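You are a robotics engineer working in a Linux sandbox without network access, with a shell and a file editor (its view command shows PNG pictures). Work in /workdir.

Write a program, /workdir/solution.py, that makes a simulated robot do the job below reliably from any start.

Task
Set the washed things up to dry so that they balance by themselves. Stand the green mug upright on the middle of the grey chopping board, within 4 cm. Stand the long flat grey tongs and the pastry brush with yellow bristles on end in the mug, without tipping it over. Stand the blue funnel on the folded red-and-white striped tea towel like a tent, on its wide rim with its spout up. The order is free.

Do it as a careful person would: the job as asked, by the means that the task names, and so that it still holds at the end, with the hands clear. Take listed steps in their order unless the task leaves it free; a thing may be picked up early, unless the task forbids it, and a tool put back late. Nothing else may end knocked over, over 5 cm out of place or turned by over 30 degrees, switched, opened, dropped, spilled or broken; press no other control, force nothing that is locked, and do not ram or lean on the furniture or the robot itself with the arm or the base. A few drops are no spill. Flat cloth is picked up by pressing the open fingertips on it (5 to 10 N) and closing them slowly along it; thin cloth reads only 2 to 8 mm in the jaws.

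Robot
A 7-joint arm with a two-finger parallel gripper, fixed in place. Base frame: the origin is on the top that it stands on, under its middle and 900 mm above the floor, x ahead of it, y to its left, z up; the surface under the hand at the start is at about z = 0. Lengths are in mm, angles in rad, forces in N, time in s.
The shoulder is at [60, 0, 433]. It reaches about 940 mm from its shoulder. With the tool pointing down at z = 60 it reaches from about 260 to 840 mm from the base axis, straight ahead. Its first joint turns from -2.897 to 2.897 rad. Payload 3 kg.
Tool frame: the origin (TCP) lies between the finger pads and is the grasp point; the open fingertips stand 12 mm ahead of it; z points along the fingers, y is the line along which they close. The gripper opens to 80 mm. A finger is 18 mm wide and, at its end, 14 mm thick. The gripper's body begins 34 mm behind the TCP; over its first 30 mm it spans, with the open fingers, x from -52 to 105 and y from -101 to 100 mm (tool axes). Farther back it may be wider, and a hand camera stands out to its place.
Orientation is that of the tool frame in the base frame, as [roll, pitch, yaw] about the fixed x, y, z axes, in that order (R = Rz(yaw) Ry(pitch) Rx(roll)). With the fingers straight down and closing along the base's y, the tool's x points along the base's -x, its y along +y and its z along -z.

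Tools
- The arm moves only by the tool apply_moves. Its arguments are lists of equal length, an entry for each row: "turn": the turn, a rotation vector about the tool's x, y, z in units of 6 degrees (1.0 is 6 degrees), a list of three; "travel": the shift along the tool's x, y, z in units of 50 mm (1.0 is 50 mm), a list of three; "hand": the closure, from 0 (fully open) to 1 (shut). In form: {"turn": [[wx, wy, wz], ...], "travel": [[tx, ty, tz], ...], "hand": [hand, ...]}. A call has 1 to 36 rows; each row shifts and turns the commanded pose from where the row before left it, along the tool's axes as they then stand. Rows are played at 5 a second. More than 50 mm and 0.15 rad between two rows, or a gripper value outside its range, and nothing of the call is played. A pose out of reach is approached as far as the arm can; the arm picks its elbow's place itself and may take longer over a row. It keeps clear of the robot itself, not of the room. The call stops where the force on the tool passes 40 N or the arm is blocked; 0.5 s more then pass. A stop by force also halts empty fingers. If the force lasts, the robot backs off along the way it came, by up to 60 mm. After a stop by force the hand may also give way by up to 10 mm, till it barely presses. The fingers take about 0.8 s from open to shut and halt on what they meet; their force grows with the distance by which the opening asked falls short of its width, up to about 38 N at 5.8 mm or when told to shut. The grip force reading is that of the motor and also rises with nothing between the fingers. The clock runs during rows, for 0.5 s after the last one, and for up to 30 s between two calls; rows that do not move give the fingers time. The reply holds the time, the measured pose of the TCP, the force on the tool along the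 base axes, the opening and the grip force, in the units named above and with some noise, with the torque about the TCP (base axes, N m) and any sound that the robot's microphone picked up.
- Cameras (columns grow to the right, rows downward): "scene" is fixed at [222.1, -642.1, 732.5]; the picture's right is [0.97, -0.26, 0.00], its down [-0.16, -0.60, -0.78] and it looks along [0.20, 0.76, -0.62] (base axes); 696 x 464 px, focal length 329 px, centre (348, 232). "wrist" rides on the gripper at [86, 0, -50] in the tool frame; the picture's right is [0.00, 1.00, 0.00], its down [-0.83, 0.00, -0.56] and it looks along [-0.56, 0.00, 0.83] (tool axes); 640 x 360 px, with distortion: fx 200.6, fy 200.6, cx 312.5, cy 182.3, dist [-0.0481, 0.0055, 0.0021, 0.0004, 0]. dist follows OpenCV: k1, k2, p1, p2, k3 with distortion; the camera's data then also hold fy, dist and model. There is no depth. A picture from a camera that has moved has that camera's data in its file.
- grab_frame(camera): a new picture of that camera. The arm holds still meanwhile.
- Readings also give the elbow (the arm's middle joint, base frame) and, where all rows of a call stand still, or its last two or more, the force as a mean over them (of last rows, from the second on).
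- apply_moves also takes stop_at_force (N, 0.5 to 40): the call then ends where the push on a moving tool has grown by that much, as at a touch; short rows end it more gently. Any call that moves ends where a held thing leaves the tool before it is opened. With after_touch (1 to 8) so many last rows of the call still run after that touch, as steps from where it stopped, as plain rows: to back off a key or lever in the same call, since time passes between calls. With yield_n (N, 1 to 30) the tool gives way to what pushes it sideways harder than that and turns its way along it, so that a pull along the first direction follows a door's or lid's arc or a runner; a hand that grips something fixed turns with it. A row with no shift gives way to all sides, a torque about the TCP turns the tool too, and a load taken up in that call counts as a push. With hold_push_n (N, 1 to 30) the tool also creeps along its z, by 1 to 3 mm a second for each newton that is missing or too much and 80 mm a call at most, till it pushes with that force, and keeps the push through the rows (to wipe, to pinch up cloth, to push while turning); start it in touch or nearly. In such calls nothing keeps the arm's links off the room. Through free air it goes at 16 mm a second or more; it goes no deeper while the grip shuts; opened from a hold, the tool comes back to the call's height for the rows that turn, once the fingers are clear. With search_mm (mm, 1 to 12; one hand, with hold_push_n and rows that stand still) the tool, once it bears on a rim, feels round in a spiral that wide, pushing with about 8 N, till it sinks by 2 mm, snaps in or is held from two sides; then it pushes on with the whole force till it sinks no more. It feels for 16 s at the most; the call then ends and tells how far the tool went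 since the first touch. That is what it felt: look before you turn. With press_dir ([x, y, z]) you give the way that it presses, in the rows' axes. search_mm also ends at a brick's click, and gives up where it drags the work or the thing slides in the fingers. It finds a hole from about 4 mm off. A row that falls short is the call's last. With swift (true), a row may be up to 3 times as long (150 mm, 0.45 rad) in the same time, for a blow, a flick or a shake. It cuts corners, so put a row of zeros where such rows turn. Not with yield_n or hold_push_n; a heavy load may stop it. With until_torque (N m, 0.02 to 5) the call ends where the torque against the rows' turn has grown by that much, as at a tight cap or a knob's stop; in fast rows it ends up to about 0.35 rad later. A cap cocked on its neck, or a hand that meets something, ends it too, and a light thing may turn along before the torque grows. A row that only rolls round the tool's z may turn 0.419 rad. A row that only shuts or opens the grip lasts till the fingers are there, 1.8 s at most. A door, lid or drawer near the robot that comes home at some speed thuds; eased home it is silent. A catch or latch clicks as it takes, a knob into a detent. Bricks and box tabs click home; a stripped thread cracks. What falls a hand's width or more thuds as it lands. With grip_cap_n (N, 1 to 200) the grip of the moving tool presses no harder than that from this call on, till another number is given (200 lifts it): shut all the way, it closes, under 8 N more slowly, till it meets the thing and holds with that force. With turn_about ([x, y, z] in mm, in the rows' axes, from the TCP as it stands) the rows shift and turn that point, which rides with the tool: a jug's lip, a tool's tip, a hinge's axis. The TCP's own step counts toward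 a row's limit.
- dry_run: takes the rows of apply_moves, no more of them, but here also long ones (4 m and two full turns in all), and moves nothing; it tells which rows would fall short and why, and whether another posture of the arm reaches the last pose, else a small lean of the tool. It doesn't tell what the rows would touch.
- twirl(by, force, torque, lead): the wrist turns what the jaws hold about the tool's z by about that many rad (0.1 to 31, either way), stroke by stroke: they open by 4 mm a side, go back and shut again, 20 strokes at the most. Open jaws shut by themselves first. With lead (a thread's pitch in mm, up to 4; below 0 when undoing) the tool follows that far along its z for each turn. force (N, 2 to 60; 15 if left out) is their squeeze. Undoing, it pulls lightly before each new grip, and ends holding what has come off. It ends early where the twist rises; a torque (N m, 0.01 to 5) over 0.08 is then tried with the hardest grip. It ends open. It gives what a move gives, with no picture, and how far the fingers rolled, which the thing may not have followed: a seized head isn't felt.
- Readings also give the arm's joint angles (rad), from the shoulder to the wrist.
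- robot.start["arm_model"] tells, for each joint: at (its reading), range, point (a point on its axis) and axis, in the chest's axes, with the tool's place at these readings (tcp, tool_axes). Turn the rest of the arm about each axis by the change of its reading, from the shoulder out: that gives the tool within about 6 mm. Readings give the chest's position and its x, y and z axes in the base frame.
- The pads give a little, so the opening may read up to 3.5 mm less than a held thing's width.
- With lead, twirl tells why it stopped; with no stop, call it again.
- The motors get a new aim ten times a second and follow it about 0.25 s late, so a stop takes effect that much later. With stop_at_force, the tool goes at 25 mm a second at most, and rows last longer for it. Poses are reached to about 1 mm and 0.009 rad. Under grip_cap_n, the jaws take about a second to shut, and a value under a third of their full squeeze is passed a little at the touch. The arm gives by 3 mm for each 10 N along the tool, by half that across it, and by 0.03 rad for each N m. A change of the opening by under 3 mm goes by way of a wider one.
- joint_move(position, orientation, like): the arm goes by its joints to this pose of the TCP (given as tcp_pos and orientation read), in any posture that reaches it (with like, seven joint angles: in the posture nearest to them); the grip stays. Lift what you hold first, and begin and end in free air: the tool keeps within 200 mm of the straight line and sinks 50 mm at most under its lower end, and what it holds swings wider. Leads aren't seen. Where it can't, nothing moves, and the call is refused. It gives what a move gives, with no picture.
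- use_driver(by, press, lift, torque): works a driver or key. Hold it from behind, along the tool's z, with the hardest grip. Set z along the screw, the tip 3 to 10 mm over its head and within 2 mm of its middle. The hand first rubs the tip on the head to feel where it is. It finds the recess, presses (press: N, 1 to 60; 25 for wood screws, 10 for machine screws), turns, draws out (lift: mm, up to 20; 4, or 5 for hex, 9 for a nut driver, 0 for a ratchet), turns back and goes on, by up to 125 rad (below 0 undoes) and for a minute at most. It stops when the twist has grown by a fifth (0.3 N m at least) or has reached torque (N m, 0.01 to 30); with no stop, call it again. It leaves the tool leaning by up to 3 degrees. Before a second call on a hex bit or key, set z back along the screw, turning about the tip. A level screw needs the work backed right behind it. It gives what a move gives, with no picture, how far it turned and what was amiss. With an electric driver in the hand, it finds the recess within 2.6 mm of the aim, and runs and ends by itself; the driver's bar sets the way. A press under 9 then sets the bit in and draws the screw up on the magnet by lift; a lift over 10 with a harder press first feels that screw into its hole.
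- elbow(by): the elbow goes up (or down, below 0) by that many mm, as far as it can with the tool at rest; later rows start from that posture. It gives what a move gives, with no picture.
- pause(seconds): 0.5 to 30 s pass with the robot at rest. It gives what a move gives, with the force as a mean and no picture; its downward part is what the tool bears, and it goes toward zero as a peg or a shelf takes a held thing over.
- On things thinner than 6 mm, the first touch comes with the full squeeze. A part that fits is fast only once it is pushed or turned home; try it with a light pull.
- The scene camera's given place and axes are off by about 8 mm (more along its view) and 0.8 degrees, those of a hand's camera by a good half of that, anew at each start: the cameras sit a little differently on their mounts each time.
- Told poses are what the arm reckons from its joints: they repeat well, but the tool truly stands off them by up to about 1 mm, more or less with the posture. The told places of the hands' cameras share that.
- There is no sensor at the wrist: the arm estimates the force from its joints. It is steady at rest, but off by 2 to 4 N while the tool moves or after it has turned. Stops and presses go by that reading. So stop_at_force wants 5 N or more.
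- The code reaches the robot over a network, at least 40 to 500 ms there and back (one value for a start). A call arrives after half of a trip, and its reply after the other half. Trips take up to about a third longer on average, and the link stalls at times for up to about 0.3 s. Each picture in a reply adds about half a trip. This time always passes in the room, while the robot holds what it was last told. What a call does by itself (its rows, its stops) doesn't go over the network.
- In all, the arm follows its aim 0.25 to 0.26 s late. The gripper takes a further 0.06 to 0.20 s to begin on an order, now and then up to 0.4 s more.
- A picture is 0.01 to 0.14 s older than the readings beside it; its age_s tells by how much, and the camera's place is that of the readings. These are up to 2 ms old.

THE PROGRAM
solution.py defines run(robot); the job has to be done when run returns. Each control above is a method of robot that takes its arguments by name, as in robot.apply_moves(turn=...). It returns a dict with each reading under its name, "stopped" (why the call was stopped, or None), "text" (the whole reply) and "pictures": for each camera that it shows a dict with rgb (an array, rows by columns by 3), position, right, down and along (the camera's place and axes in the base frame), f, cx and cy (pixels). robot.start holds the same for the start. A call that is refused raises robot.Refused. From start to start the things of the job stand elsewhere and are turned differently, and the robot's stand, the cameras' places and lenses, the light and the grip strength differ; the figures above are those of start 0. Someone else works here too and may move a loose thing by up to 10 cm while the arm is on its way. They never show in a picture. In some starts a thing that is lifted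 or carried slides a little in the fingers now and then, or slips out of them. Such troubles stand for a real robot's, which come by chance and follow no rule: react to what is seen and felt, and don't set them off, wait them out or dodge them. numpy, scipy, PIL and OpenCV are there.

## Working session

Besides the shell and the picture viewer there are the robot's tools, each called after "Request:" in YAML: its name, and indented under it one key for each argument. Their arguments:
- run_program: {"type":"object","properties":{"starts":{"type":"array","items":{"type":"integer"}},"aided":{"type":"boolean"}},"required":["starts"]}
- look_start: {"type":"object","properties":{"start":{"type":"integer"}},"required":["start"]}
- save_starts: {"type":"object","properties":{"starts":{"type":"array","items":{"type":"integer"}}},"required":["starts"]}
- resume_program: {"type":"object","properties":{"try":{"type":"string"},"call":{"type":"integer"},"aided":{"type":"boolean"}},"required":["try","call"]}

Start 0 reads:
clock: 0.0
tcp_pos: [324.0, 367.1, 330.0]
orientation: [-3.141, 0.0, 3.14]
force: [0.0, 0.0, 0.0]
ft_torque: [0.0, 0.0, 0.0]
finger_gap: 80.0
grasp_force: 0.1
joint angles: [0.909, -0.136, 0.038, 2.513, 0.007, 0.763, 0.942]
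elbow: [81.0, 33.0, 757.2]
chest position: [0.0, -0.1, 433.0]
chest axes: [[1.0, -0.0004, 0.0], [0.0004, 1.0, 0.0], [0.0, 0.0, 1.0]]
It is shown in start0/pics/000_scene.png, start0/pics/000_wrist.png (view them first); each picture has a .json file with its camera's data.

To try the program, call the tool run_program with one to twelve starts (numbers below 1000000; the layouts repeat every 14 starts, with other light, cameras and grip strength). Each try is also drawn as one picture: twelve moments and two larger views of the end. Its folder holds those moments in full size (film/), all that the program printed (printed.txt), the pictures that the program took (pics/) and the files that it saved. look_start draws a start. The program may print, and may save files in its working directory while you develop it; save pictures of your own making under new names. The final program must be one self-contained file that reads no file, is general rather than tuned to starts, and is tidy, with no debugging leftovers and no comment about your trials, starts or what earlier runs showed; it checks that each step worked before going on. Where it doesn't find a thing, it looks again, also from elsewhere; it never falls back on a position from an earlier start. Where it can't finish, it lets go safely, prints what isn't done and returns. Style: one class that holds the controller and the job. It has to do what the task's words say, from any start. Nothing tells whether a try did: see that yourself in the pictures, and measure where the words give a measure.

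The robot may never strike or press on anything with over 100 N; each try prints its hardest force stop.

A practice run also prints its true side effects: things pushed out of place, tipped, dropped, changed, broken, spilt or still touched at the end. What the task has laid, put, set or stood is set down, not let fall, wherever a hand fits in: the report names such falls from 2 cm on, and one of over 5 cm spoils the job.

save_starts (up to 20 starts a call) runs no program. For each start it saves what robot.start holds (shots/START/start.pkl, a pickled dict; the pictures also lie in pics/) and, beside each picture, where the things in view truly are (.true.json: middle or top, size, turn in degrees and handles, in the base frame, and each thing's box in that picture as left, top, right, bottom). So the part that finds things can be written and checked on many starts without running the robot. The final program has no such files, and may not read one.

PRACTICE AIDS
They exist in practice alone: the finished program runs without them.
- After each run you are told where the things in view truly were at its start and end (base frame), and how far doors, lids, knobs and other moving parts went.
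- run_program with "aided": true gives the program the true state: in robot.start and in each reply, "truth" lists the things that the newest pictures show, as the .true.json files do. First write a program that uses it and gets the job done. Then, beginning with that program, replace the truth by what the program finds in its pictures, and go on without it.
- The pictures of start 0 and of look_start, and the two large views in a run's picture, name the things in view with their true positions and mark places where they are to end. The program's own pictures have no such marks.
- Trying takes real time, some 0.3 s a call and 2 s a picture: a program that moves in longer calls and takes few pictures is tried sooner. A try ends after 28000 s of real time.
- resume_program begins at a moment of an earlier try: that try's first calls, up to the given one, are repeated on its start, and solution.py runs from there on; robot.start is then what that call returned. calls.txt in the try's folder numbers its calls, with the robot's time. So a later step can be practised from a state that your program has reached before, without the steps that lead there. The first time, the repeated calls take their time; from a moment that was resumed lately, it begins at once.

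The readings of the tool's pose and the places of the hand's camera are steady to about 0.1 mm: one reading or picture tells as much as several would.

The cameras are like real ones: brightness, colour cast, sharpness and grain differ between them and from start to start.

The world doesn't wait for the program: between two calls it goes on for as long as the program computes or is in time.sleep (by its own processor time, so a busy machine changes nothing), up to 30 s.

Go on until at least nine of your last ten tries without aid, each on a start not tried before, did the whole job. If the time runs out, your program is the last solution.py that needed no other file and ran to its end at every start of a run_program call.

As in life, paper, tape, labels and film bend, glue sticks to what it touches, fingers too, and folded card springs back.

View /workdir/start0/pics/000_scene.png

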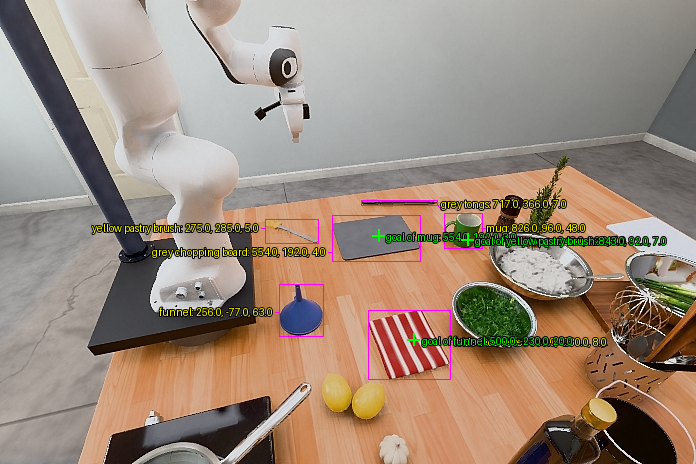

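View /workdir/start0/pics/000_wrist.png

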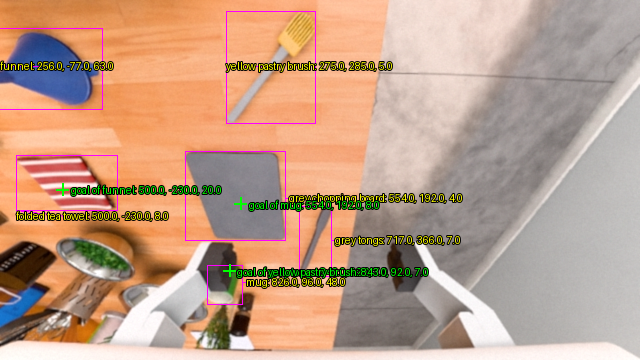

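```bash
cd /workdir; ls -laR . | head -50; cat start0/pics/*.json; nproc; free -g; python3 -c "import sys,cv2,numpy,scipy;print(sys.version,cv2.__version__,numpy.__version__,scipy.__version__)"; pip list 2>/dev/null
```

```text
.:
total 16
drwxr-xr-x  4 agent agent 4096 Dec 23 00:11 .
drwxr-xr-x 22 root  root  4096 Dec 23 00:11 ..
drwxr-xr-x  2 agent agent 4096 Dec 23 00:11 pics
drwxr-xr-x  3 agent agent 4096 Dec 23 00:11 start0

./pics:
total 8
drwxr-xr-x 2 agent agent 4096 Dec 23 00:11 .
drwxr-xr-x 4 agent agent 4096 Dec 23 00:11 ..

./start0:
total 12
drwxr-xr-x 3 agent agent 4096 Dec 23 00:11 .
drwxr-xr-x 4 agent agent 4096 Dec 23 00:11 ..
drwxr-xr-x 2 agent agent 4096 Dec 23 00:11 pics

./start0/pics:
total 820
drwxr-xr-x 2 agent agent   4096 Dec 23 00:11 .
drwxr-xr-x 3 agent agent   4096 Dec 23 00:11 ..
-rw-r--r-- 1 agent agent    195 Jan  1  1970 000_scene.json
-rw-r--r-- 1 agent agent 492359 Jan  1  1970 000_scene.png
-rw-r--r-- 1 agent agent    267 Jan  1  1970 000_wrist.json
-rw-r--r-- 1 agent agent 326135 Jan  1  1970 000_wrist.png
{"position": [222.1, -642.1, 732.5], "right": [0.9659, -0.2589, 0.0], "down": [-0.161, -0.6005, -0.7832], "along": [0.2028, 0.7565, -0.6217], "f": 328.7, "cx": 348.0, "cy": 232.0, "age_s": 0.075}{"position": [237.7, 367.2, 380.4], "right": [-0.0015, 1.0, 0.001], "down": [0.827, 0.0007, 0.5623], "along": [0.5623, 0.0016, -0.827], "f": 200.6, "cx": 312.5, "cy": 182.3, "fy": 200.6, "dist": [-0.0481, 0.0055, 0.0021, 0.0004, 0], "model": "radial", "age_s": 0.032}2
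               total        used        free      shared  buff/cache   available
Mem:               3           0           3           0           0           3
Swap:              0           0           0
3.13.15 (main, Aug  5 2026, 12:25:43) [GCC 15.3.0] 4.12.0 2.3.5 1.16.1
```

Request:
save_starts:
  starts: [0,1,2,3,4,5,6,7,8,9,10,11,12,13,14,15,16,17,18,19]

```text
shots/0: start.pkl, pics/000_scene.true.json, pics/000_wrist.true.json
shots/1: start.pkl, pics/000_scene.true.json, pics/000_wrist.true.json
shots/2: start.pkl, pics/000_scene.true.json, pics/000_wrist.true.json
shots/3: start.pkl, pics/000_scene.true.json, pics/000_wrist.true.json
shots/4: start.pkl, pics/000_scene.true.json, pics/000_wrist.true.json
shots/5: start.pkl, pics/000_scene.true.json, pics/000_wrist.true.json
shots/6: start.pkl, pics/000_scene.true.json, pics/000_wrist.true.json
shots/7: start.pkl, pics/000_scene.true.json, pics/000_wrist.true.json
shots/8: start.pkl, pics/000_scene.true.json, pics/000_wrist.true.json
shots/9: start.pkl, pics/000_scene.true.json, pics/000_wrist.true.json
shots/10: start.pkl, pics/000_scene.true.json, pics/000_wrist.true.json
shots/11: start.pkl, pics/000_scene.true.json, pics/000_wrist.true.json
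shots/12: start.pkl, pics/000_scene.true.json, pics/000_wrist.true.json
shots/13: start.pkl, pics/000_scene.true.json, pics/000_wrist.true.json
shots/14: start.pkl, pics/000_scene.true.json, pics/000_wrist.true.json
shots/15: start.pkl, pics/000_scene.true.json, pics/000_wrist.true.json
shots/16: start.pkl, pics/000_scene.true.json, pics/000_wrist.true.json
shots/17: start.pkl, pics/000_scene.true.json, pics/000_wrist.true.json
shots/18: start.pkl, pics/000_scene.true.json, pics/000_wrist.true.json
shots/19: start.pkl, pics/000_scene.true.json, pics/000_wrist.true.json
```

```bash
cd /workdir; ls -R shots/0; cat shots/0/pics/000_scene.true.json; echo; cat shots/0/pics/000_wrist.true.json; echo; python3 -c "
import pickle
d=pickle.load(open('shots/0/start.pkl','rb'))
for k,v in d.items():
    if k!='pictures': print(k,v)
for k,v in d['pictures'].items():
    print(k,{a:(b if a!='rgb' else b.shape) for a,b in v.items()})
"
```

```text
shots/0:
pics
start.pkl

shots/0/pics:
000_scene.json
000_scene.png
000_scene.true.json
000_wrist.json
000_wrist.png
000_wrist.true.json
{"time_s": 0.0, "things": [{"name": "mug", "centre": [826.0, 96.0, 48.0], "size": [116.0, 78.0, 95.0], "yaw": 165.0, "tilt": 0, "foot_top_z": [0.0, 95.0], "handles": [[774.0, 110.0, 56.0]], "box": [444, 213, 482, 248]}, {"name": "grey chopping board", "top": [554.0, 192.0, 8.0], "size": [230.0, 160.0], "yaw": 179.0}, {"name": "grey tongs", "centre": [717.0, 366.0, 7.0], "size": [304.0, 26.0, 14.0], "yaw": -15.0, "tilt": 6, "foot_top_z": [-2.0, 16.0], "box": [361, 200, 437, 205]}, {"name": "mug", "top": [843.0, 92.0, 7.0], "size": [51.0, 51.0], "yaw": 165.0}, {"name": "yellow pastry brush", "centre": [275.0, 285.0, 5.0], "size": [222.0, 36.0, 12.0], "yaw": 135.0, "tilt": 1, "foot_top_z": [-3.0, 13.0], "box":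 [265, 219, 318, 243]}, {"name": "funnel", "centre": [256.0, -77.0, 63.0], "size": [135.0, 115.0, 125.0], "yaw": 90.0, "tilt": 0, "foot_top_z": [0.0, 125.0], "box": [279, 284, 323, 336]}, {"name": "folded tea towel", "centre": [500.0, -230.0, 8.0], "size": [158.0, 164.0, 17.0], "yaw": 180.0, "tilt": 0, "foot_top_z": [-1.0, 17.0], "box": [368, 310, 450, 379]}, {"name": "grey chopping board", "centre": [554.0, 192.0, 4.0], "size": [270.0, 200.0, 8.0], "yaw": 179.0, "tilt": 0, "foot_top_z": [0.0, 8.0], "box": [332, 215, 420, 261]}]}
{"time_s": 0.0, "things": [{"name": "mug", "centre": [826.0, 96.0, 48.0], "size": [116.0, 78.0, 95.0], "yaw": 165.0, "tilt": 0, "foot_top_z": [0.0, 95.0], "handles": [[774.0, 110.0, 56.0]], "box": [207, 265, 242, 304]}, {"name": "grey chopping board", "top": [554.0, 192.0, 8.0], "size": [230.0, 160.0], "yaw": 179.0}, {"name": "grey tongs", "centre": [717.0, 366.0, 7.0], "size": [304.0, 26.0, 14.0], "yaw": -15.0, "tilt": 6, "foot_top_z": [-2.0, 16.0], "box": [299, 206, 331, 276]}, {"name": "mug", "top": [843.0, 92.0, 7.0], "size": [51.0, 51.0], "yaw": 165.0}, {"name": "yellow pastry brush", "centre": [275.0, 285.0, 5.0], "size": [222.0, 36.0, 12.0], "yaw": 135.0, "tilt": 1, "foot_top_z": [-3.0, 13.0], "box": [226, 11, 315, 123]}, {"name": "funnel", "centre": [256.0, -77.0, 63.0], "size": [135.0, 115.0, 125.0], "yaw": 90.0, "tilt": 0, "foot_top_z": [0.0, 125.0], "box": [-20, 28, 102, 109]}, {"name": "folded tea towel", "centre": [500.0, -230.0, 8.0], "size": [158.0, 164.0, 17.0], "yaw": 180.0, "tilt": 0, "foot_top_z": [-1.0, 17.0], "box": [16, 155, 117, 210]}, {"name": "grey chopping board", "centre": [554.0, 192.0, 4.0], "size": [270.0, 200.0, 8.0], "yaw": 179.0, "tilt": 0, "foot_top_z": [0.0, 8.0], "box": [185, 151, 285, 240]}]}
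stopped None
text clock: 0.0
tcp_pos: [324.0, 367.1, 330.0]
orientation: [-3.141, 0.0, 3.14]
force: [0.0, 0.0, 0.0]
ft_torque: [0.0, 0.0, 0.0]
finger_gap: 80.0
grasp_force: 0.1
joint angles: [0.909, -0.136, 0.038, 2.513, 0.007, 0.763, 0.942]
elbow: [81.0, 33.0, 757.2]
chest position: [0.0, -0.1, 433.0]
chest axes: [[1.0, -0.0004, 0.0], [0.0004, 1.0, 0.0], [0.0, 0.0, 1.0]]
clock 0.0
tcp_pos [324.0, 367.1, 330.0]
orientation [-3.141, 0.0, 3.14]
force [0.0, 0.0, 0.0]
ft_torque [0.0, 0.0, 0.0]
finger_gap 80.0
grasp_force 0.1
joint angles [0.909, -0.136, 0.038, 2.513, 0.007, 0.763, 0.942]
elbow [81.0, 33.0, 757.2]
chest position [0.0, -0.1, 433.0]
chest axes [[1.0, -0.0004, 0.0], [0.0004, 1.0, 0.0], [0.0, 0.0, 1.0]]
arm_model {'at': [0.90949, -0.13579, 0.0384, 2.51397, 0.0075, 0.76323, 0.94283], 'range': [[-2.86234, 2.86234], [-1.72788, 1.72788], [-2.86234, 2.86234], [0.10472, 3.03687], [-2.86234, 2.86234], [-0.57596, 3.12414], [-3.64774, 2.07694]], 'point': [[60.0, 0.0, 0.0], [60.0, 0.0, 0.0], [33.7, -33.8, 313.1], [81.4, 32.6, 324.3], [272.1, 295.9, 103.9], [272.1, 295.9, 103.9], [323.8, 367.1, -3.1]], 'axis': [[0.0, 0.0, 1.0], [-0.7891, 0.6142, 0.0], [-0.0832, -0.1069, 0.9908], [-0.8119, 0.5837, -0.0052], [0.4066, 0.5592, -0.7225], [-0.8087, 0.5882, 0.0], [0.0001, 0.0002, -1.0]], 'slides': [False, False, False, False, False, False, False], 'tcp': [323.8, 367.1, -103.1], 'tool_axes': [[-1.0, 0.0007, -0.0001], [0.0007, 1.0, 0.0002], [0.0001, 0.0002, -1.0]]}
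scene {'position': array([ 222.1, -642.1,  732.5]), 'right': array([ 0.9659, -0.2589,  0.    ]), 'down': array([-0.161 , -0.6005, -0.7832]), 'along': array([ 0.2028,  0.7565, -0.6217]), 'f': 328.7, 'cx': 348.0, 'cy': 232.0, 'age_s': 0.075, 'rgb': (464, 696, 3)}
wrist {'position': array([237.7, 367.2, 380.4]), 'right': array([-0.0015,  1.    ,  0.001 ]), 'down': array([8.270e-01, 7.000e-04, 5.623e-01]), 'along': array([ 0.5623,  0.0016, -0.827 ]), 'f': 200.6, 'cx': 312.5, 'cy': 182.3, 'fy': 200.6, 'dist': array([-0.0481,  0.0055,  0.0021,  0.0004,  0.    ]), 'model': 'radial', 'age_s': 0.032, 'rgb': (360, 640, 3)}
```

```bash
cd /workdir; python3 -c "
import pickle,json,cv2,numpy as np
for s in range(20):
    d=pickle.load(open(f'shots/{s}/start.pkl','rb'))
    print('---',s,d['tcp_pos'],d['orientation'],d['chest position'],d['pictures']['scene']['position'],d['pictures']['scene']['f'],d['pictures']['scene']['rgb'].shape)
    t=json.load(open(f'shots/{s}/pics/000_scene.true.json'))
    for th in t['things']:
        if 'centre' in th: print('  ',th['name'],th['centre'],th['size'],th['yaw'],th['tilt'],th['foot_top_z'],th.get('handles',''))
        elif th['name']=='mug': print('  ',th)
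ims=[pickle.load(open(f'shots/{s}/start.pkl','rb'))['pictures']['scene']['rgb'] for s in range(16)]
for k in range(4):
    a=ims[4*k:4*k+4]
    cv2.imwrite(f'pics/m{k}.png',np.vstack([np.hstack(a[:2]),np.hstack(a[2:])])[...,::-1])
"
```

```text
--- 0 [324.0, 367.1, 330.0] [-3.141, 0.0, 3.14] [0.0, -0.1, 433.0] [ 222.1 -642.1  732.5] 328.7 (464, 696, 3)
   mug [826.0, 96.0, 48.0] [116.0, 78.0, 95.0] 165.0 0 [0.0, 95.0] [[774.0, 110.0, 56.0]]
   grey tongs [717.0, 366.0, 7.0] [304.0, 26.0, 14.0] -15.0 6 [-2.0, 16.0] 
   {'name': 'mug', 'top': [843.0, 92.0, 7.0], 'size': [51.0, 51.0], 'yaw': 165.0}
   yellow pastry brush [275.0, 285.0, 5.0] [222.0, 36.0, 12.0] 135.0 1 [-3.0, 13.0] 
   funnel [256.0, -77.0, 63.0] [135.0, 115.0, 125.0] 90.0 0 [0.0, 125.0] 
   folded tea towel [500.0, -230.0, 8.0] [158.0, 164.0, 17.0] 180.0 0 [-1.0, 17.0] 
   grey chopping board [554.0, 192.0, 4.0] [270.0, 200.0, 8.0] 179.0 0 [0.0, 8.0] 
--- 1 [351.6, 396.3, 334.1] [3.141, 0.0, 3.14] [-0.1, 0.1, 433.1] [ 403.4 -494.5  730.9] 270.3 (464, 696, 3)
   mug [680.0, 275.0, 48.0] [116.0, 78.0, 95.0] -141.0 0 [0.0, 95.0] [[638.0, 241.0, 56.0]]
   grey tongs [614.0, 393.0, 7.0] [304.0, 26.0, 14.0] 6.0 6 [-2.0, 16.0] 
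   {'name': 'mug', 'top': [694.0, 286.0, 7.0], 'size': [51.0, 51.0], 'yaw': -141.0}
   yellow pastry brush [307.0, 411.0, 5.0] [222.0, 36.0, 12.0] 77.0 1 [-3.0, 13.0] 
   funnel [297.0, 14.0, 63.0] [135.0, 115.0, 125.0] -145.0 0 [0.0, 125.0] 
   folded tea towel [550.0, -180.0, 8.0] [158.0, 164.0, 17.0] 180.0 0 [-1.0, 17.0] Traceback (most recent call last):
  File "<string>", line 8, in <module>
    if 'centre' in th: print('  ',th['name'],th['centre'],th['size'],th['yaw'],th['tilt'],th['foot_top_z'],th.get('handles',''))
                                                          ~~^^^^^^^^
KeyError: 'size'
```

View /workdir/pics/m0.png

```text
The path /workdir/pics/m0.png does not exist. Please provide a valid path.
```

```bash
cd /workdir; python3 -c "
import pickle,json,cv2,numpy as np
for s in range(16):
    d=pickle.load(open(f'shots/{s}/start.pkl','rb'))
    print('---',s,d['tcp_pos'],d['pictures']['scene']['position'],d['pictures']['scene']['f'],d['pictures']['scene']['rgb'].shape)
    t=json.load(open(f'shots/{s}/pics/000_scene.true.json'))
    for th in t['things']:
        if 'centre' in th and 'size' in th: print('  ',th['name'][-7:],[int(x) for x in th['centre']],[int(x) for x in th['size']],th['yaw'],th['tilt'],th['foot_top_z'])
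        elif 'centre' in th: print('  ',th)
ims=[pickle.load(open(f'shots/{s}/start.pkl','rb'))['pictures']['scene']['rgb'] for s in range(16)]
for k in range(4):
    a=ims[4*k:4*k+4]
    cv2.imwrite(f'pics/m{k}.png',np.vstack([np.hstack(a[:2]),np.hstack(a[2:])])[...,::-1])
"
```

```text
--- 0 [324.0, 367.1, 330.0] [ 222.1 -642.1  732.5] 328.7 (464, 696, 3)
   mug [826, 96, 48] [116, 78, 95] 165.0 0 [0.0, 95.0]
   y tongs [717, 366, 7] [304, 26, 14] -15.0 6 [-2.0, 16.0]
   y brush [275, 285, 5] [222, 36, 12] 135.0 1 [-3.0, 13.0]
   funnel [256, -77, 63] [135, 115, 125] 90.0 0 [0.0, 125.0]
   a towel [500, -230, 8] [158, 164, 17] 180.0 0 [-1.0, 17.0]
   g board [554, 192, 4] [270, 200, 8] 179.0 0 [0.0, 8.0]
--- 1 [351.6, 396.3, 334.1] [ 403.4 -494.5  730.9] 270.3 (464, 696, 3)
   mug [680, 275, 48] [116, 78, 95] -141.0 0 [0.0, 95.0]
   y tongs [614, 393, 7] [304, 26, 14] 6.0 6 [-2.0, 16.0]
   y brush [307, 411, 5] [222, 36, 12] 77.0 1 [-3.0, 13.0]
   funnel [297, 14, 63] [135, 115, 125] -145.0 0 [0.0, 125.0]
   a towel [550, -180, 8] [158, 164, 17] 180.0 0 [-1.0, 17.0]
   {'name': 'sprung leg of the tongs', 'centre': [611.0, 393.0, 13.0], 'moves': 'turns', 'axis': [-0.1, 0.99, -0.1], 'pivot': [750.0, 407.0, 9.0], 'now': -0.0, 'shut_open': [0.0, 9.0], 'box': [242, 172, 293, 198]}
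--- 2 [448.0, -250.9, 251.1] [225.1 644.6 731.6] 354.1 (464, 696, 3)
   mug [583, 205, 48] [116, 78, 95] -92.0 0 [0.0, 95.0]
   y tongs [834, 350, 7] [304, 26, 14] 37.0 6 [-2.0, 16.0]
   y brush [358, 169, 5] [222, 36, 12] 138.0 1 [-3.0, 13.0]
   funnel [275, -20, 63] [135, 115, 125] 149.0 0 [0.0, 125.0]
   a towel [550, -280, 8] [158, 164, 17] 180.0 0 [-1.0, 17.0]
   {'name': 'lemon', 'centre': [349.0, -370.0, 28.0], 'corners': [[356.0, -409.0, 28.0], [378.0, -372.0, 30.0], [341.0, -325.0, 29.0], [320.0, -373.0, 26.0]], 'top_z': 57.0, 'box': [538, 191, 560, 212]}
   {'name': 'lemon', 'centre': [410.0, -403.0, 28.0], 'corners': [[418.0, -431.0, 30.0], [450.0, -379.0, 29.0], [397.0, -377.0, 26.0], [376.0, -422.0, 28.0]], 'top_z': 57.0, 'box': [519, 179, 548, 197]}
   ic bulb [430, -500, 26] [56, 56, 51] -180.0 0 [0.0, 51.0]
   g board [587, -57, 4] [270, 200, 8] 3.0 0 [0.0, 8.0]
   d herbs [769, -290, 35] [202, 202, 70] 180.0 0 [0.0, 70.0]
   lid [520, -600, 95] [39, 39, 18] 180.0 0 [86.0, 104.0]
   lid [650, -600, 282] [33, 33, 20] -180.0 0 [272.0, 292.0]
   ice jar [520, -600, 50] [43, 43, 100] 180.0 0 [0.0, 100.0]
    bottle [650, -600, 144] [62, 62, 288] -180.0 0 [0.0, 288.0]
--- 3 [463.2, -228.4, 307.7] [ 53.7 494.  731.2] 343.1 (464, 696, 3)
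   mug [673, 280, 48] [116, 78, 95] 89.0 0 [0.0, 95.0]
   y tongs [431, 429, 7] [304, 26, 14] -167.0 6 [-2.0, 16.0]
   y brush [356, 282, 5] [222, 36, 12] -170.0 1 [-3.0, 13.0]
   funnel [298, -26, 63] [135, 115, 125] 62.0 0 [0.0, 125.0]
   a towel [550, -180, 8] [158, 164, 17] 180.0 0 [-1.0, 17.0]
   {'name': 'lemon', 'centre': [410.0, -303.0, 28.0], 'corners': [[418.0, -331.0, 30.0], [450.0, -279.0, 29.0], [397.0, -277.0, 26.0], [376.0, -322.0, 28.0]], 'top_z': 57.0, 'box': [366, 164, 393, 182]}
   {'name': 'lemon', 'centre': [349.0, -270.0, 28.0], 'corners': [[356.0, -309.0, 28.0], [378.0, -272.0, 30.0], [341.0, -225.0, 29.0], [320.0, -273.0, 26.0]], 'top_z': 57.0, 'box': [383, 175, 403, 196]}
   lid [650, -500, 282] [33, 33, 20] -180.0 0 [272.0, 292.0]
   ic bulb [430, -400, 26] [56, 56, 51] -180.0 0 [0.0, 51.0]
   lid [520, -500, 95] [39, 39, 18] 180.0 0 [86.0, 104.0]
    bottle [650, -500, 144] [62, 62, 288] -180.0 0 [0.0, 288.0]
   ice jar [520, -500, 50] [43, 43, 100] 180.0 0 [0.0, 100.0]
   d herbs [769, -190, 35] [202, 202, 70] 180.0 0 [0.0, 70.0]
   g board [570, 40, 4] [270, 200, 8] -180.0 0 [0.0, 8.0]
--- 4 [511.1, -228.1, 240.9] [  51.9 -495.8  729.6] 286.1 (464, 696, 3)
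   mug [736, -263, 48] [116, 78, 95] 174.0 0 [0.0, 95.0]
   y tongs [547, -79, 7] [304, 26, 14] 136.0 6 [-2.0, 16.0]
   y brush [415, 145, 5] [222, 36, 12] 56.0 1 [-3.0, 13.0]
   funnel [209, -137, 63] [135, 115, 125] 55.0 0 [0.0, 125.0]
   a towel [262, -516, 8] [158, 164, 17] 135.0 0 [-1.0, 17.0]
   {'name': 'sprung leg of the tongs', 'centre': [549.0, -82.0, 13.0], 'moves': 'turns', 'axis': [-0.69, -0.72, -0.1], 'pivot': [449.0, 14.0, 9.0], 'now': -0.0, 'shut_open': [0.0, 9.0], 'box': [395, 155, 486, 184]}
   g board [431, -375, 4] [270, 200, 8] 135.0 0 [0.0, 8.0]
--- 5 [501.7, 77.7, 253.3] [ 226.7 -643.1  574.9] 271.2 (464, 696, 3)
   mug [725, 368, 48] [116, 78, 95] 148.0 0 [0.0, 95.0]
   y tongs [453, 472, 7] [304, 26, 14] 23.0 6 [-2.0, 16.0]
   y brush [454, 220, 5] [222, 36, 12] 108.0 1 [-3.0, 13.0]
   funnel [342, -35, 63] [135, 115, 125] 178.0 0 [0.0, 125.0]
   a towel [550, -180, 8] [158, 164, 17] 180.0 0 [-1.0, 17.0]
   g board [673, 98, 4] [270, 200, 8] 87.0 0 [0.0, 8.0]
   d herbs [769, -191, 35] [202, 202, 70] 180.0 0 [0.0, 70.0]
   {'name': 'lemon', 'centre': [349.0, -271.0, 28.0], 'corners': [[356.0, -309.0, 28.0], [378.0, -272.0, 30.0], [341.0, -225.0, 29.0], [320.0, -273.0, 26.0]], 'top_z': 57.0, 'box': [245, 395, 279, 434]}
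--- 6 [192.6, 375.2, 310.6] [ 397.2 -643.   731.8] 297.2 (464, 696, 3)
   mug [740, 367, 48] [116, 78, 95] 55.0 0 [0.0, 95.0]
   y tongs [501, 490, 7] [304, 26, 14] 24.0 6 [-2.0, 16.0]
   y brush [249, 296, 5] [222, 36, 12] 173.0 1 [-3.0, 13.0]
   funnel [310, 124, 63] [135, 115, 125] -71.0 0 [0.0, 125.0]
   a towel [550, -130, 8] [158, 164, 17] 180.0 0 [-1.0, 17.0]
   {'name': 'sprung leg of the tongs', 'centre': [497.0, 489.0, 13.0], 'moves': 'turns', 'axis': [-0.41, 0.91, -0.1], 'pivot': [625.0, 546.0, 9.0], 'now': -0.0, 'shut_open': [0.0, 9.0], 'box': [437, 184, 507, 190]}
--- 7 [444.7, 154.4, 270.6] [ 54.  642.4 573. ] 298.1 (464, 696, 3)
   mug [638, 284, 48] [116, 78, 95] -127.0 0 [0.0, 95.0]
   y tongs [500, 436, 7] [304, 26, 14] 4.0 6 [-2.0, 16.0]
   y brush [180, 306, 5] [222, 36, 12] -144.0 1 [-3.0, 13.0]
   funnel [314, -68, 63] [135, 115, 125] 91.0 0 [0.0, 125.0]
   a towel [550, -180, 8] [158, 164, 17] 180.0 0 [-1.0, 17.0]
   g board [596, 57, 4] [270, 200, 8] 179.0 0 [0.0, 8.0]
   {'name': 'sprung leg of the tongs', 'centre': [496.0, 436.0, 13.0], 'moves': 'turns', 'axis': [-0.07, 0.99, -0.1], 'pivot': [635.0, 446.0, 9.0], 'now': -0.0, 'shut_open': [0.0, 9.0], 'box': [154, 322, 264, 380]}
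--- 8 [554.2, 83.8, 258.0] [225.6 647.7 730.5] 233.3 (464, 696, 3)
   mug [589, 329, 48] [116, 78, 95] 38.0 0 [0.0, 95.0]
   y tongs [233, 463, 7] [304, 26, 14] 151.0 6 [-2.0, 16.0]
   y brush [334, 226, 5] [222, 36, 12] -32.0 1 [-3.0, 13.0]
   funnel [335, -72, 63] [135, 115, 125] -1.0 0 [0.0, 125.0]
   a towel [550, -180, 8] [158, 164, 17] 180.0 0 [-1.0, 17.0]
   g board [618, 108, 4] [270, 200, 8] 1.0 0 [0.0, 8.0]
   d herbs [769, -191, 35] [202, 202, 70] 180.0 0 [0.0, 70.0]
--- 9 [462.7, 313.0, 306.8] [ 223.4 -494.5  730.8] 286.2 (464, 696, 3)
   mug [649, 215, 48] [116, 78, 95] 86.0 0 [0.0, 95.0]
   y tongs [750, 336, 7] [304, 26, 14] 3.0 6 [-2.0, 16.0]
   y brush [415, 75, 5] [222, 36, 12] -160.0 1 [-3.0, 13.0]
   funnel [275, -93, 63] [135, 115, 125] 78.0 0 [0.0, 125.0]
   a towel [500, -330, 8] [158, 164, 17] 180.0 0 [-1.0, 17.0]
   {'name': 'sprung leg of the tongs', 'centre': [746.0, 337.0, 13.0], 'moves': 'turns', 'axis': [-0.06, 0.99, -0.1], 'pivot': [886.0, 344.0, 9.0], 'now': -0.0, 'shut_open': [0.0, 9.0], 'box': [319, 136, 379, 163]}
--- 10 [378.2, 405.6, 324.4] [ 58.7 646.8 574.2] 301.8 (464, 696, 3)
   mug [523, 285, 48] [116, 78, 95] -176.0 0 [0.0, 95.0]
   y tongs [601, 534, 7] [304, 26, 14] -171.0 6 [-2.0, 16.0]
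   y brush [478, 400, 5] [222, 36, 12] 3.0 1 [-3.0, 13.0]
   funnel [327, 155, 63] [135, 115, 125] -73.0 0 [0.0, 125.0]
   a towel [550, -130, 8] [158, 164, 17] 180.0 0 [-1.0, 17.0]
   {'name': 'sprung leg of the tongs', 'centre': [605.0, 534.0, 13.0], 'moves': 'turns', 'axis': [0.16, -0.98, -0.1], 'pivot': [467.0, 512.0, 9.0], 'now': -0.0, 'shut_open': [0.0, 9.0], 'box': [291, 294, 344, 372]}
--- 11 [247.8, 313.2, 340.3] [399.7 495.3 569.7] 302.6 (464, 696, 3)
   mug [820, 368, 48] [116, 78, 95] -152.0 0 [0.0, 95.0]
   y tongs [525, 375, 7] [304, 26, 14] 98.0 6 [-2.0, 16.0]
   y brush [248, 280, 5] [222, 36, 12] 83.0 1 [-3.0, 13.0]
   funnel [334, -59, 63] [135, 115, 125] 95.0 0 [0.0, 125.0]
   a towel [550, -180, 8] [158, 164, 17] 180.0 0 [-1.0, 17.0]
   {'name': 'sprung leg of the tongs', 'centre': [524.0, 371.0, 13.0], 'moves': 'turns', 'axis': [-0.99, -0.13, -0.1], 'pivot': [506.0, 509.0, 9.0], 'now': -0.0, 'shut_open': [0.0, 9.0], 'box': [259, 242, 282, 404]}
--- 12 [473.9, 103.7, 288.0] [ 225.3 -494.2  572.1] 350.8 (464, 696, 3)
   mug [773, 99, 48] [116, 78, 95] 12.0 0 [0.0, 95.0]
   y tongs [613, 380, 7] [304, 26, 14] 53.0 6 [-2.0, 16.0]
   y brush [251, 165, 5] [222, 36, 12] 179.0 1 [-3.0, 13.0]
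   funnel [261, 21, 63] [135, 115, 125] 65.0 0 [0.0, 125.0]
   a towel [500, -230, 8] [158, 164, 17] 180.0 0 [-1.0, 17.0]
   g board [520, -10, 4] [270, 200, 8] 180.0 0 [0.0, 8.0]
   {'name': 'sprung leg of the tongs', 'centre': [611.0, 378.0, 13.0], 'moves': 'turns', 'axis': [-0.79, 0.6, -0.1], 'pivot': [695.0, 489.0, 9.0], 'now': -0.0, 'shut_open': [0.0, 9.0], 'box': [237, 153, 256, 207]}
--- 13 [459.1, 320.3, 323.3] [ 57.  498.1 571.6] 322.7 (464, 696, 3)
   mug [835, 381, 48] [116, 78, 95] 33.0 0 [0.0, 95.0]
   y tongs [526, 432, 7] [304, 26, 14] -22.0 6 [-2.0, 16.0]
   y brush [289, 320, 5] [222, 36, 12] 180.0 1 [-3.0, 13.0]
   funnel [299, 180, 63] [135, 115, 125] 4.0 0 [0.0, 125.0]
   a towel [500, -130, 8] [158, 164, 17] 180.0 0 [-1.0, 17.0]
   {'name': 'sprung leg of the tongs', 'centre': [523.0, 434.0, 13.0], 'moves': 'turns', 'axis': [0.37, 0.92, -0.1], 'pivot': [652.0, 382.0, 9.0], 'now': -0.0, 'shut_open': [0.0, 9.0], 'box': [300, 214, 329, 317]}
   g board [543, 179, 4] [270, 200, 8] 175.0 0 [0.0, 8.0]
--- 14 [463.7, 87.3, 324.9] [ 49.1 643.7 730.6] 275.1 (464, 696, 3)
   mug [826, 96, 48] [116, 78, 95] 165.0 0 [0.0, 95.0]
   y tongs [717, 366, 7] [304, 26, 14] -15.0 6 [-2.0, 16.0]
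   y brush [275, 285, 5] [222, 36, 12] 135.0 1 [-3.0, 13.0]
   funnel [256, -77, 63] [135, 115, 125] 90.0 0 [0.0, 125.0]
   a towel [500, -230, 8] [158, 164, 17] 180.0 0 [-1.0, 17.0]
   g board [554, 192, 4] [270, 200, 8] 179.0 0 [0.0, 8.0]
--- 15 [280.0, 355.0, 294.1] [ 223.3 -641.5  733.8] 317.7 (464, 696, 3)
   mug [680, 275, 48] [116, 78, 95] -141.0 0 [0.0, 95.0]
   y tongs [614, 393, 7] [304, 26, 14] 6.0 6 [-2.0, 16.0]
   y brush [307, 411, 5] [222, 36, 12] 77.0 1 [-3.0, 13.0]
   funnel [297, 14, 63] [135, 115, 125] -145.0 0 [0.0, 125.0]
   a towel [550, -180, 8] [158, 164, 17] 180.0 0 [-1.0, 17.0]
   {'name': 'sprung leg of the tongs', 'centre': [611.0, 393.0, 13.0], 'moves': 'turns', 'axis': [-0.1, 0.99, -0.1], 'pivot': [750.0, 407.0, 9.0], 'now': -0.0, 'shut_open': [0.0, 9.0], 'box': [315, 244, 369, 261]}
```

View /workdir/pics/m0.png

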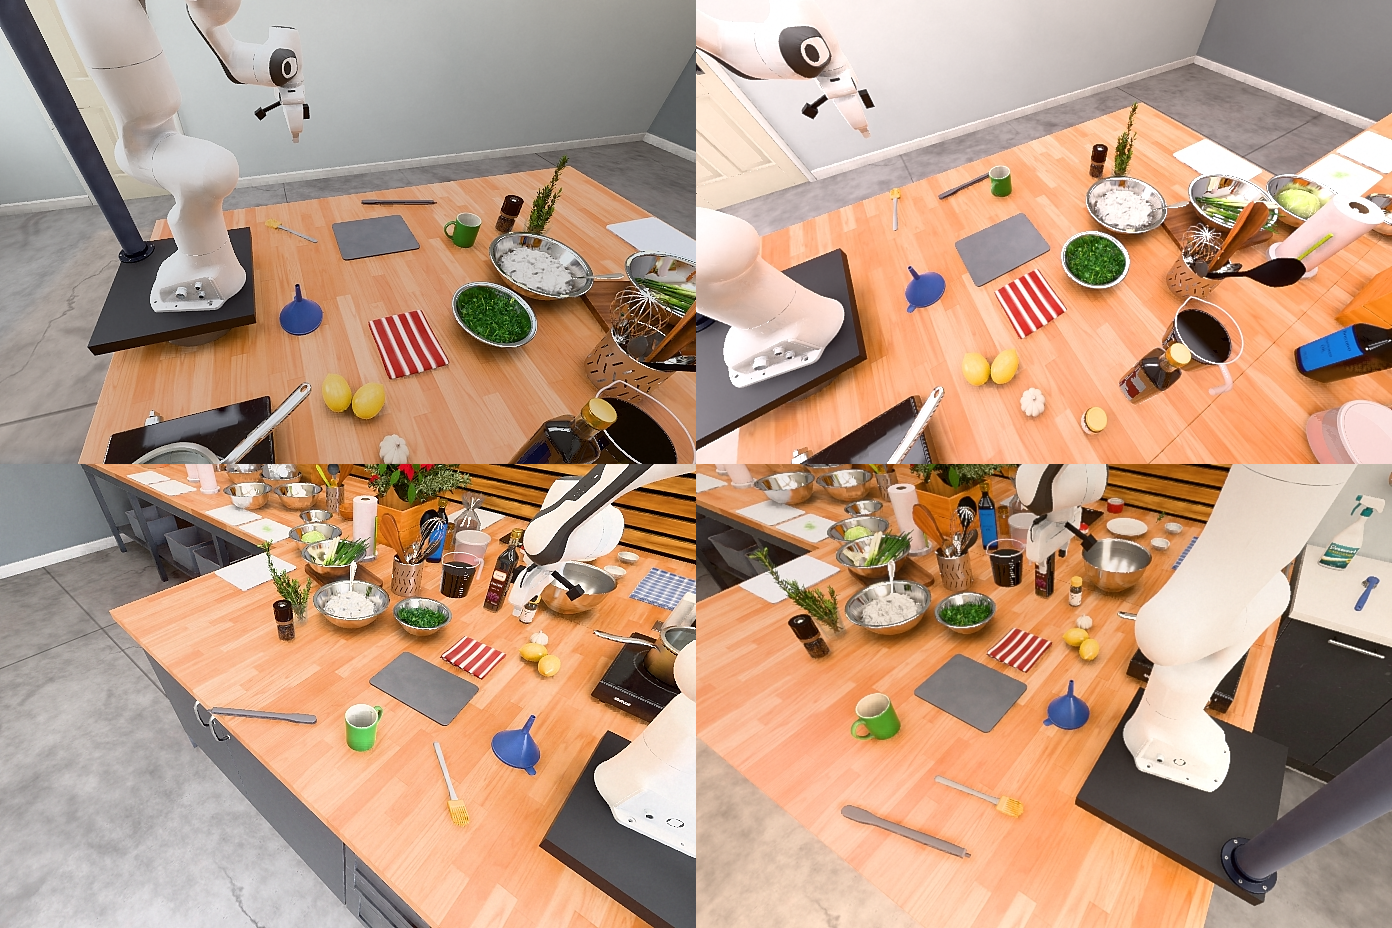

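View /workdir/pics/m1.png

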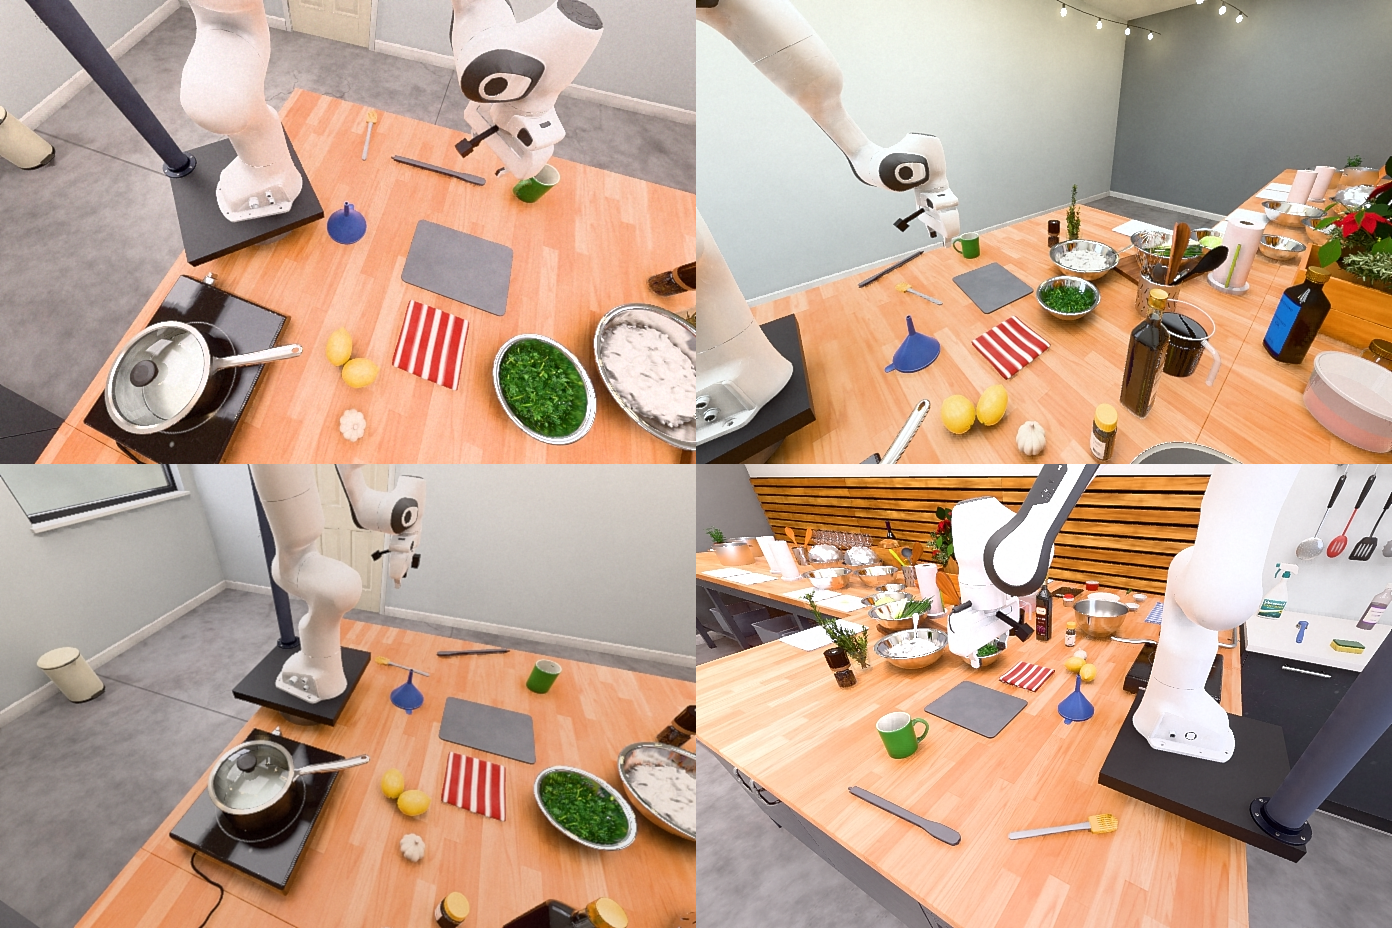

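View /workdir/pics/m2.png

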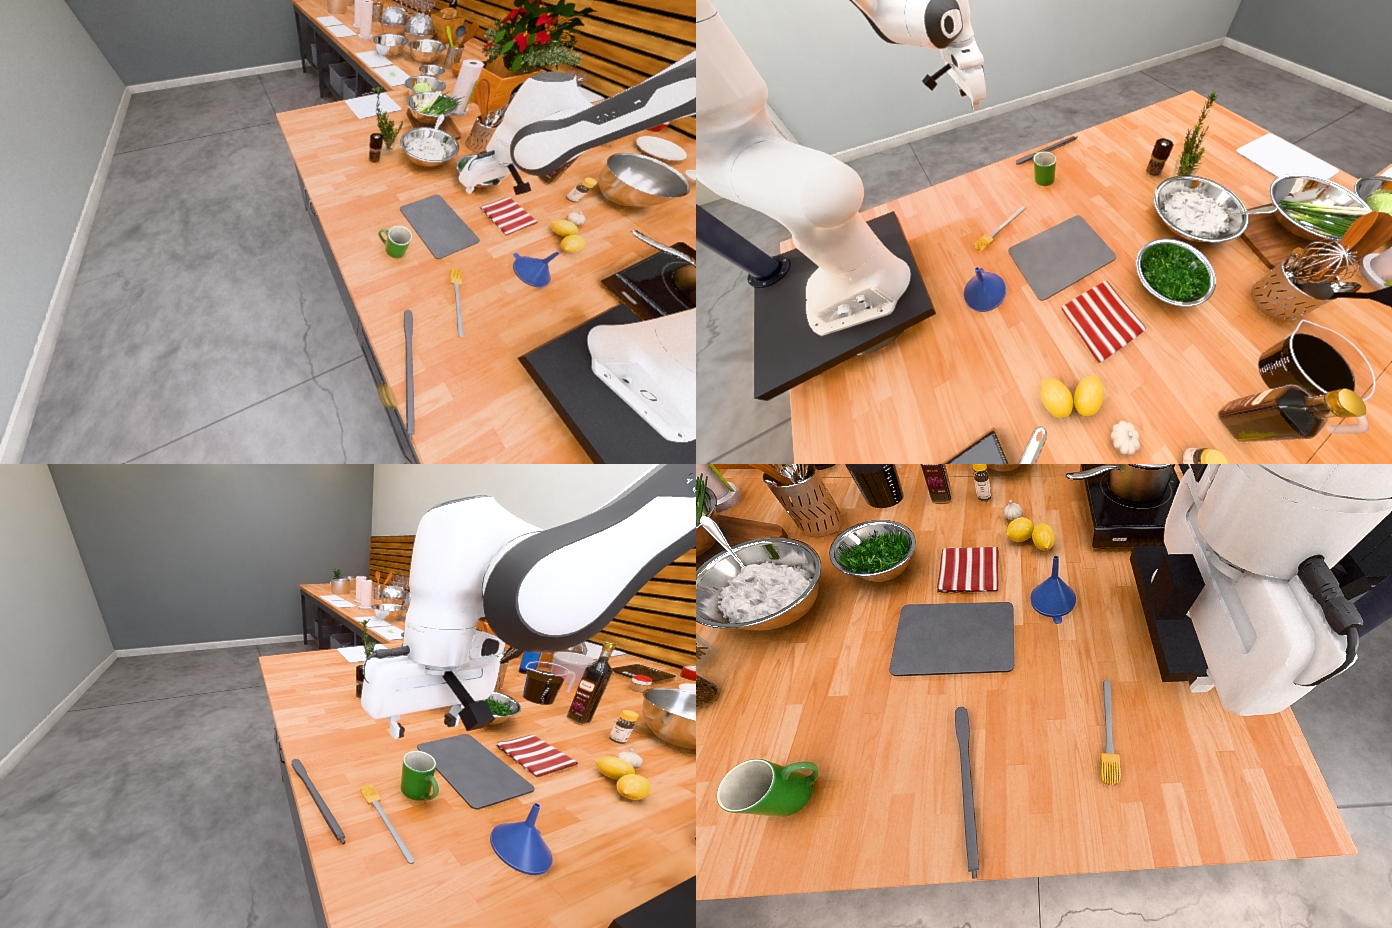

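View /workdir/pics/m3.png

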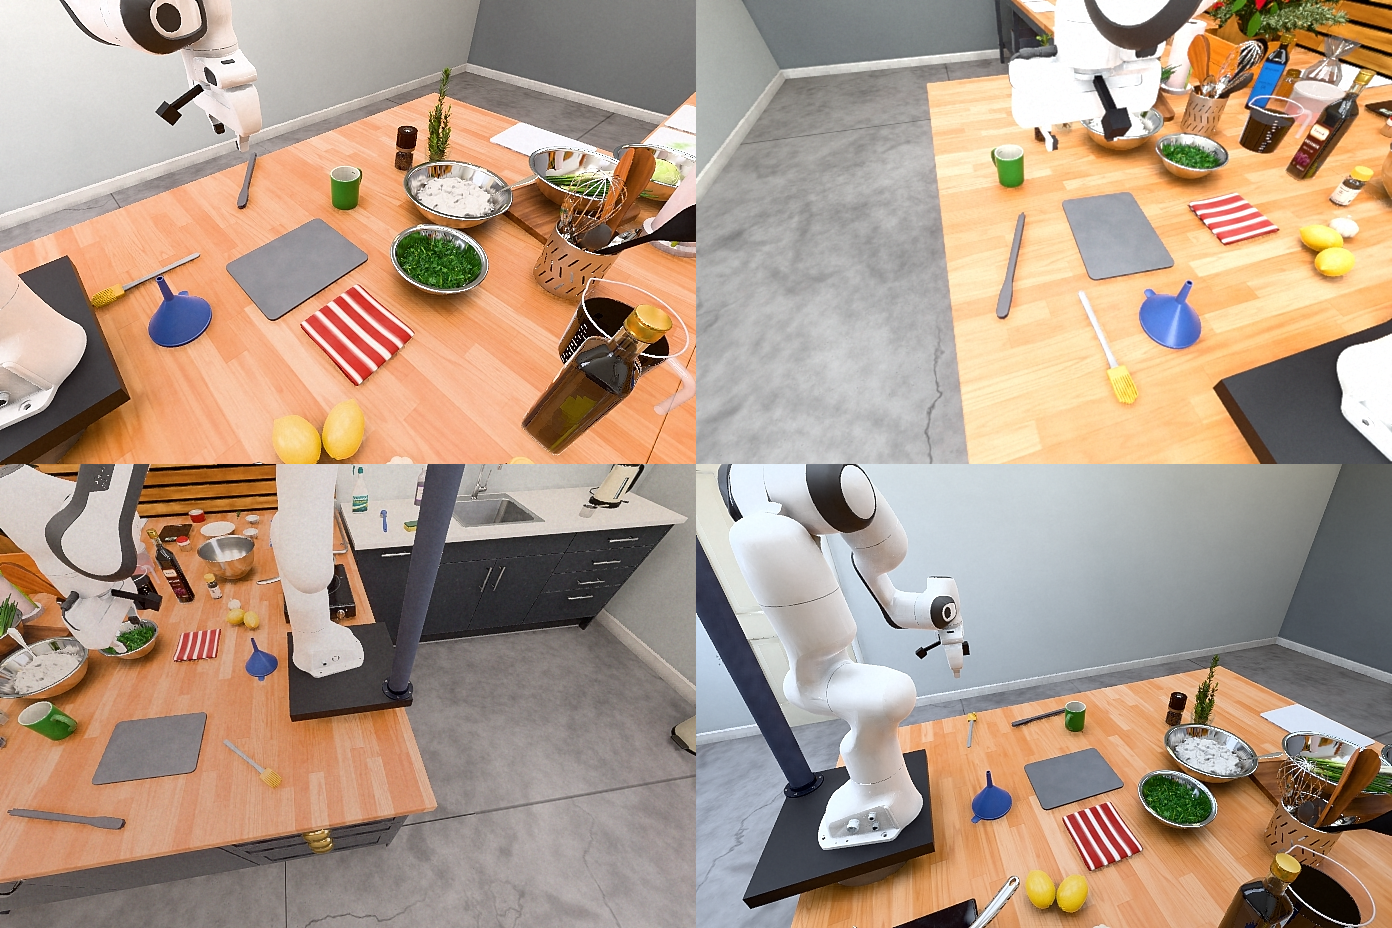

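```bash
cd /workdir; mkdir -p dev; cat > dev/base.py <<'EOF'
import time, pickle
import numpy as np
from scipy.spatial.transform import Rotation as Rot

def unit(v):
    v=np.asarray(v,float); return v/np.linalg.norm(v)
def heading(a): return np.array([np.cos(a),np.sin(a),0.])
UP=np.array([0,0,1.])
def tool(az, tilt=0.):
    """camera side (tool x) toward heading az; tilt>0: fingers point toward the camera side"""
    h=heading(az)
    x=h*np.cos(tilt)+UP*np.sin(tilt); z=h*np.sin(tilt)-UP*np.cos(tilt)
    return np.column_stack([x,np.cross(z,x),z])
class B:
    def __init__(s,robot):
        s.r=robot; s.hand=0.; s.n=0; s.truth={}; s.take(robot.start)
    def take(s,rep):
        s.last=rep; s.p=np.array(rep['tcp_pos']); s.R=Rot.from_euler('xyz',rep['orientation']).as_matrix(); s.q=np.array(rep['joint angles'])
        s.tr(rep)
        return rep
    def tr(s,rep):
        t=rep.get('truth')
        if t:
            if isinstance(t,dict): t=t.get('things',[])
            for th in t:
                if 'centre' in th: s.truth[th['name']]=th
                else: s.truth[th['name']+' top']=th
    def move(s,p=None,R=None,hand=None,step=40,rstep=.12,hold=0,**kw):
        p=s.p if p is None else np.array(p,float); R=s.R if R is None else R
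        if hand is not None: s.hand=hand
        w=Rot.from_matrix(s.R.T@R).as_rotvec(); d=p-s.p
        n=int(max(1,np.ceil(np.linalg.norm(d)/step),np.ceil(np.linalg.norm(w)/rstep)))
        T=[];W=[];C=s.R
        for i in range(n):
            T.append((C.T@d/n/50).tolist()); W.append((w/n/np.radians(6)).tolist()); C=C@Rot.from_rotvec(w/n).as_matrix()
        T+=[[0,0,0]]*hold; W+=[[0,0,0]]*hold
        for i in range(0,len(T),36):
            t0=time.time()
            rep=s.take(s.r.apply_moves(turn=W[i:i+36],travel=T[i:i+36],hand=[s.hand]*len(T[i:i+36]),**kw))
            if rep['stopped']: break
        print('move',p.round(1),'err',(s.p-p).round(1),round(np.linalg.norm(Rot.from_matrix(s.R.T@R).as_rotvec()),3),'F',rep['force'],'T',rep['ft_torque'],'gap',rep['finger_gap'],rep['grasp_force'],'t',rep['clock'],rep['stopped'],'q',s.q.round(2),'real %.1f'%(time.time()-t0))
        return rep
    def snap(s,cam='wrist'):
        rep=s.r.grab_frame(camera=cam); s.tr(rep)
        pic=dict(rep['pictures'][cam]); pic['p']=s.p; pic['R']=s.R; pic['truth']=dict(s.truth); pic['gap']=s.last['finger_gap']
        pickle.dump(pic,open(f'snap{s.n:02d}.pkl','wb')); s.n+=1
        return rep
EOF
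cat dev/base.py > solution.py; cat >> solution.py <<'EOF'
def run(robot):
    b=B(robot)
    print(robot.start.get('truth'))
    T=b.truth
    rep=b.move([400,200,330],tool(np.pi+.4,-.3))
    print(rep.keys(), rep['pictures'].keys()); print(rep['text'])
    rep=b.snap(); print(rep.keys()); print(rep['text'])
    print(robot.dry_run(turn=[[0,0,0]]*2,travel=[[-2,0,0],[-20,0,0]],hand=[0,0]))
    print(robot.dry_run(turn=[[0,0,0]],travel=[[-2,0,0]],hand=[0]))
    def look(target,az,tilt,dist):
        R=tool(az,tilt); al=R@np.array([-.56,0,.83]); cam=np.array(target)-al*dist
        p=cam-R@np.array([86,0,-50.])
        b.move([b.p[0],b.p[1],max(b.p[2],220)])
        b.move([p[0],p[1],max(p[2],220)],R); b.move(p,R,hold=1); b.snap()
    t=T['grey tongs']; a=np.radians(t['yaw']); c=np.array(t['centre'])
    look(c,a+np.pi/2,.55,180)
    look(c,a+np.pi/2,-.4,220)
    look(c+heading(a)*100,a+np.pi/2,-.4,170)
    look(c-heading(a)*100,a+np.pi/2,-.4,170)
    t=T['yellow pastry brush']; a=np.radians(t['yaw']); c=np.array(t['centre'])
    look(c,a+np.pi/2,.55,160)
    look(c,a+np.pi/2,-.2,180)
    c=np.array(T['mug top']['top'])+[0,0,60]
    look(c,np.pi,-.3,200)
    b.snap('scene')
    look(c,np.pi,.5,200)
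    c=np.array(T['funnel']['centre'])
    look(c,np.pi/2+.3,-.5,220)
    b.snap('scene')
    c=np.array(T['folded tea towel']['centre'])
    look(c,np.pi,.2,260)
    t0=time.time()
    rep=robot.joint_move(position=[400,300,330],orientation=[np.pi,0,np.pi/2]); print(rep['text'],time.time()-t0)
EOF
```

```text
(no output)
```

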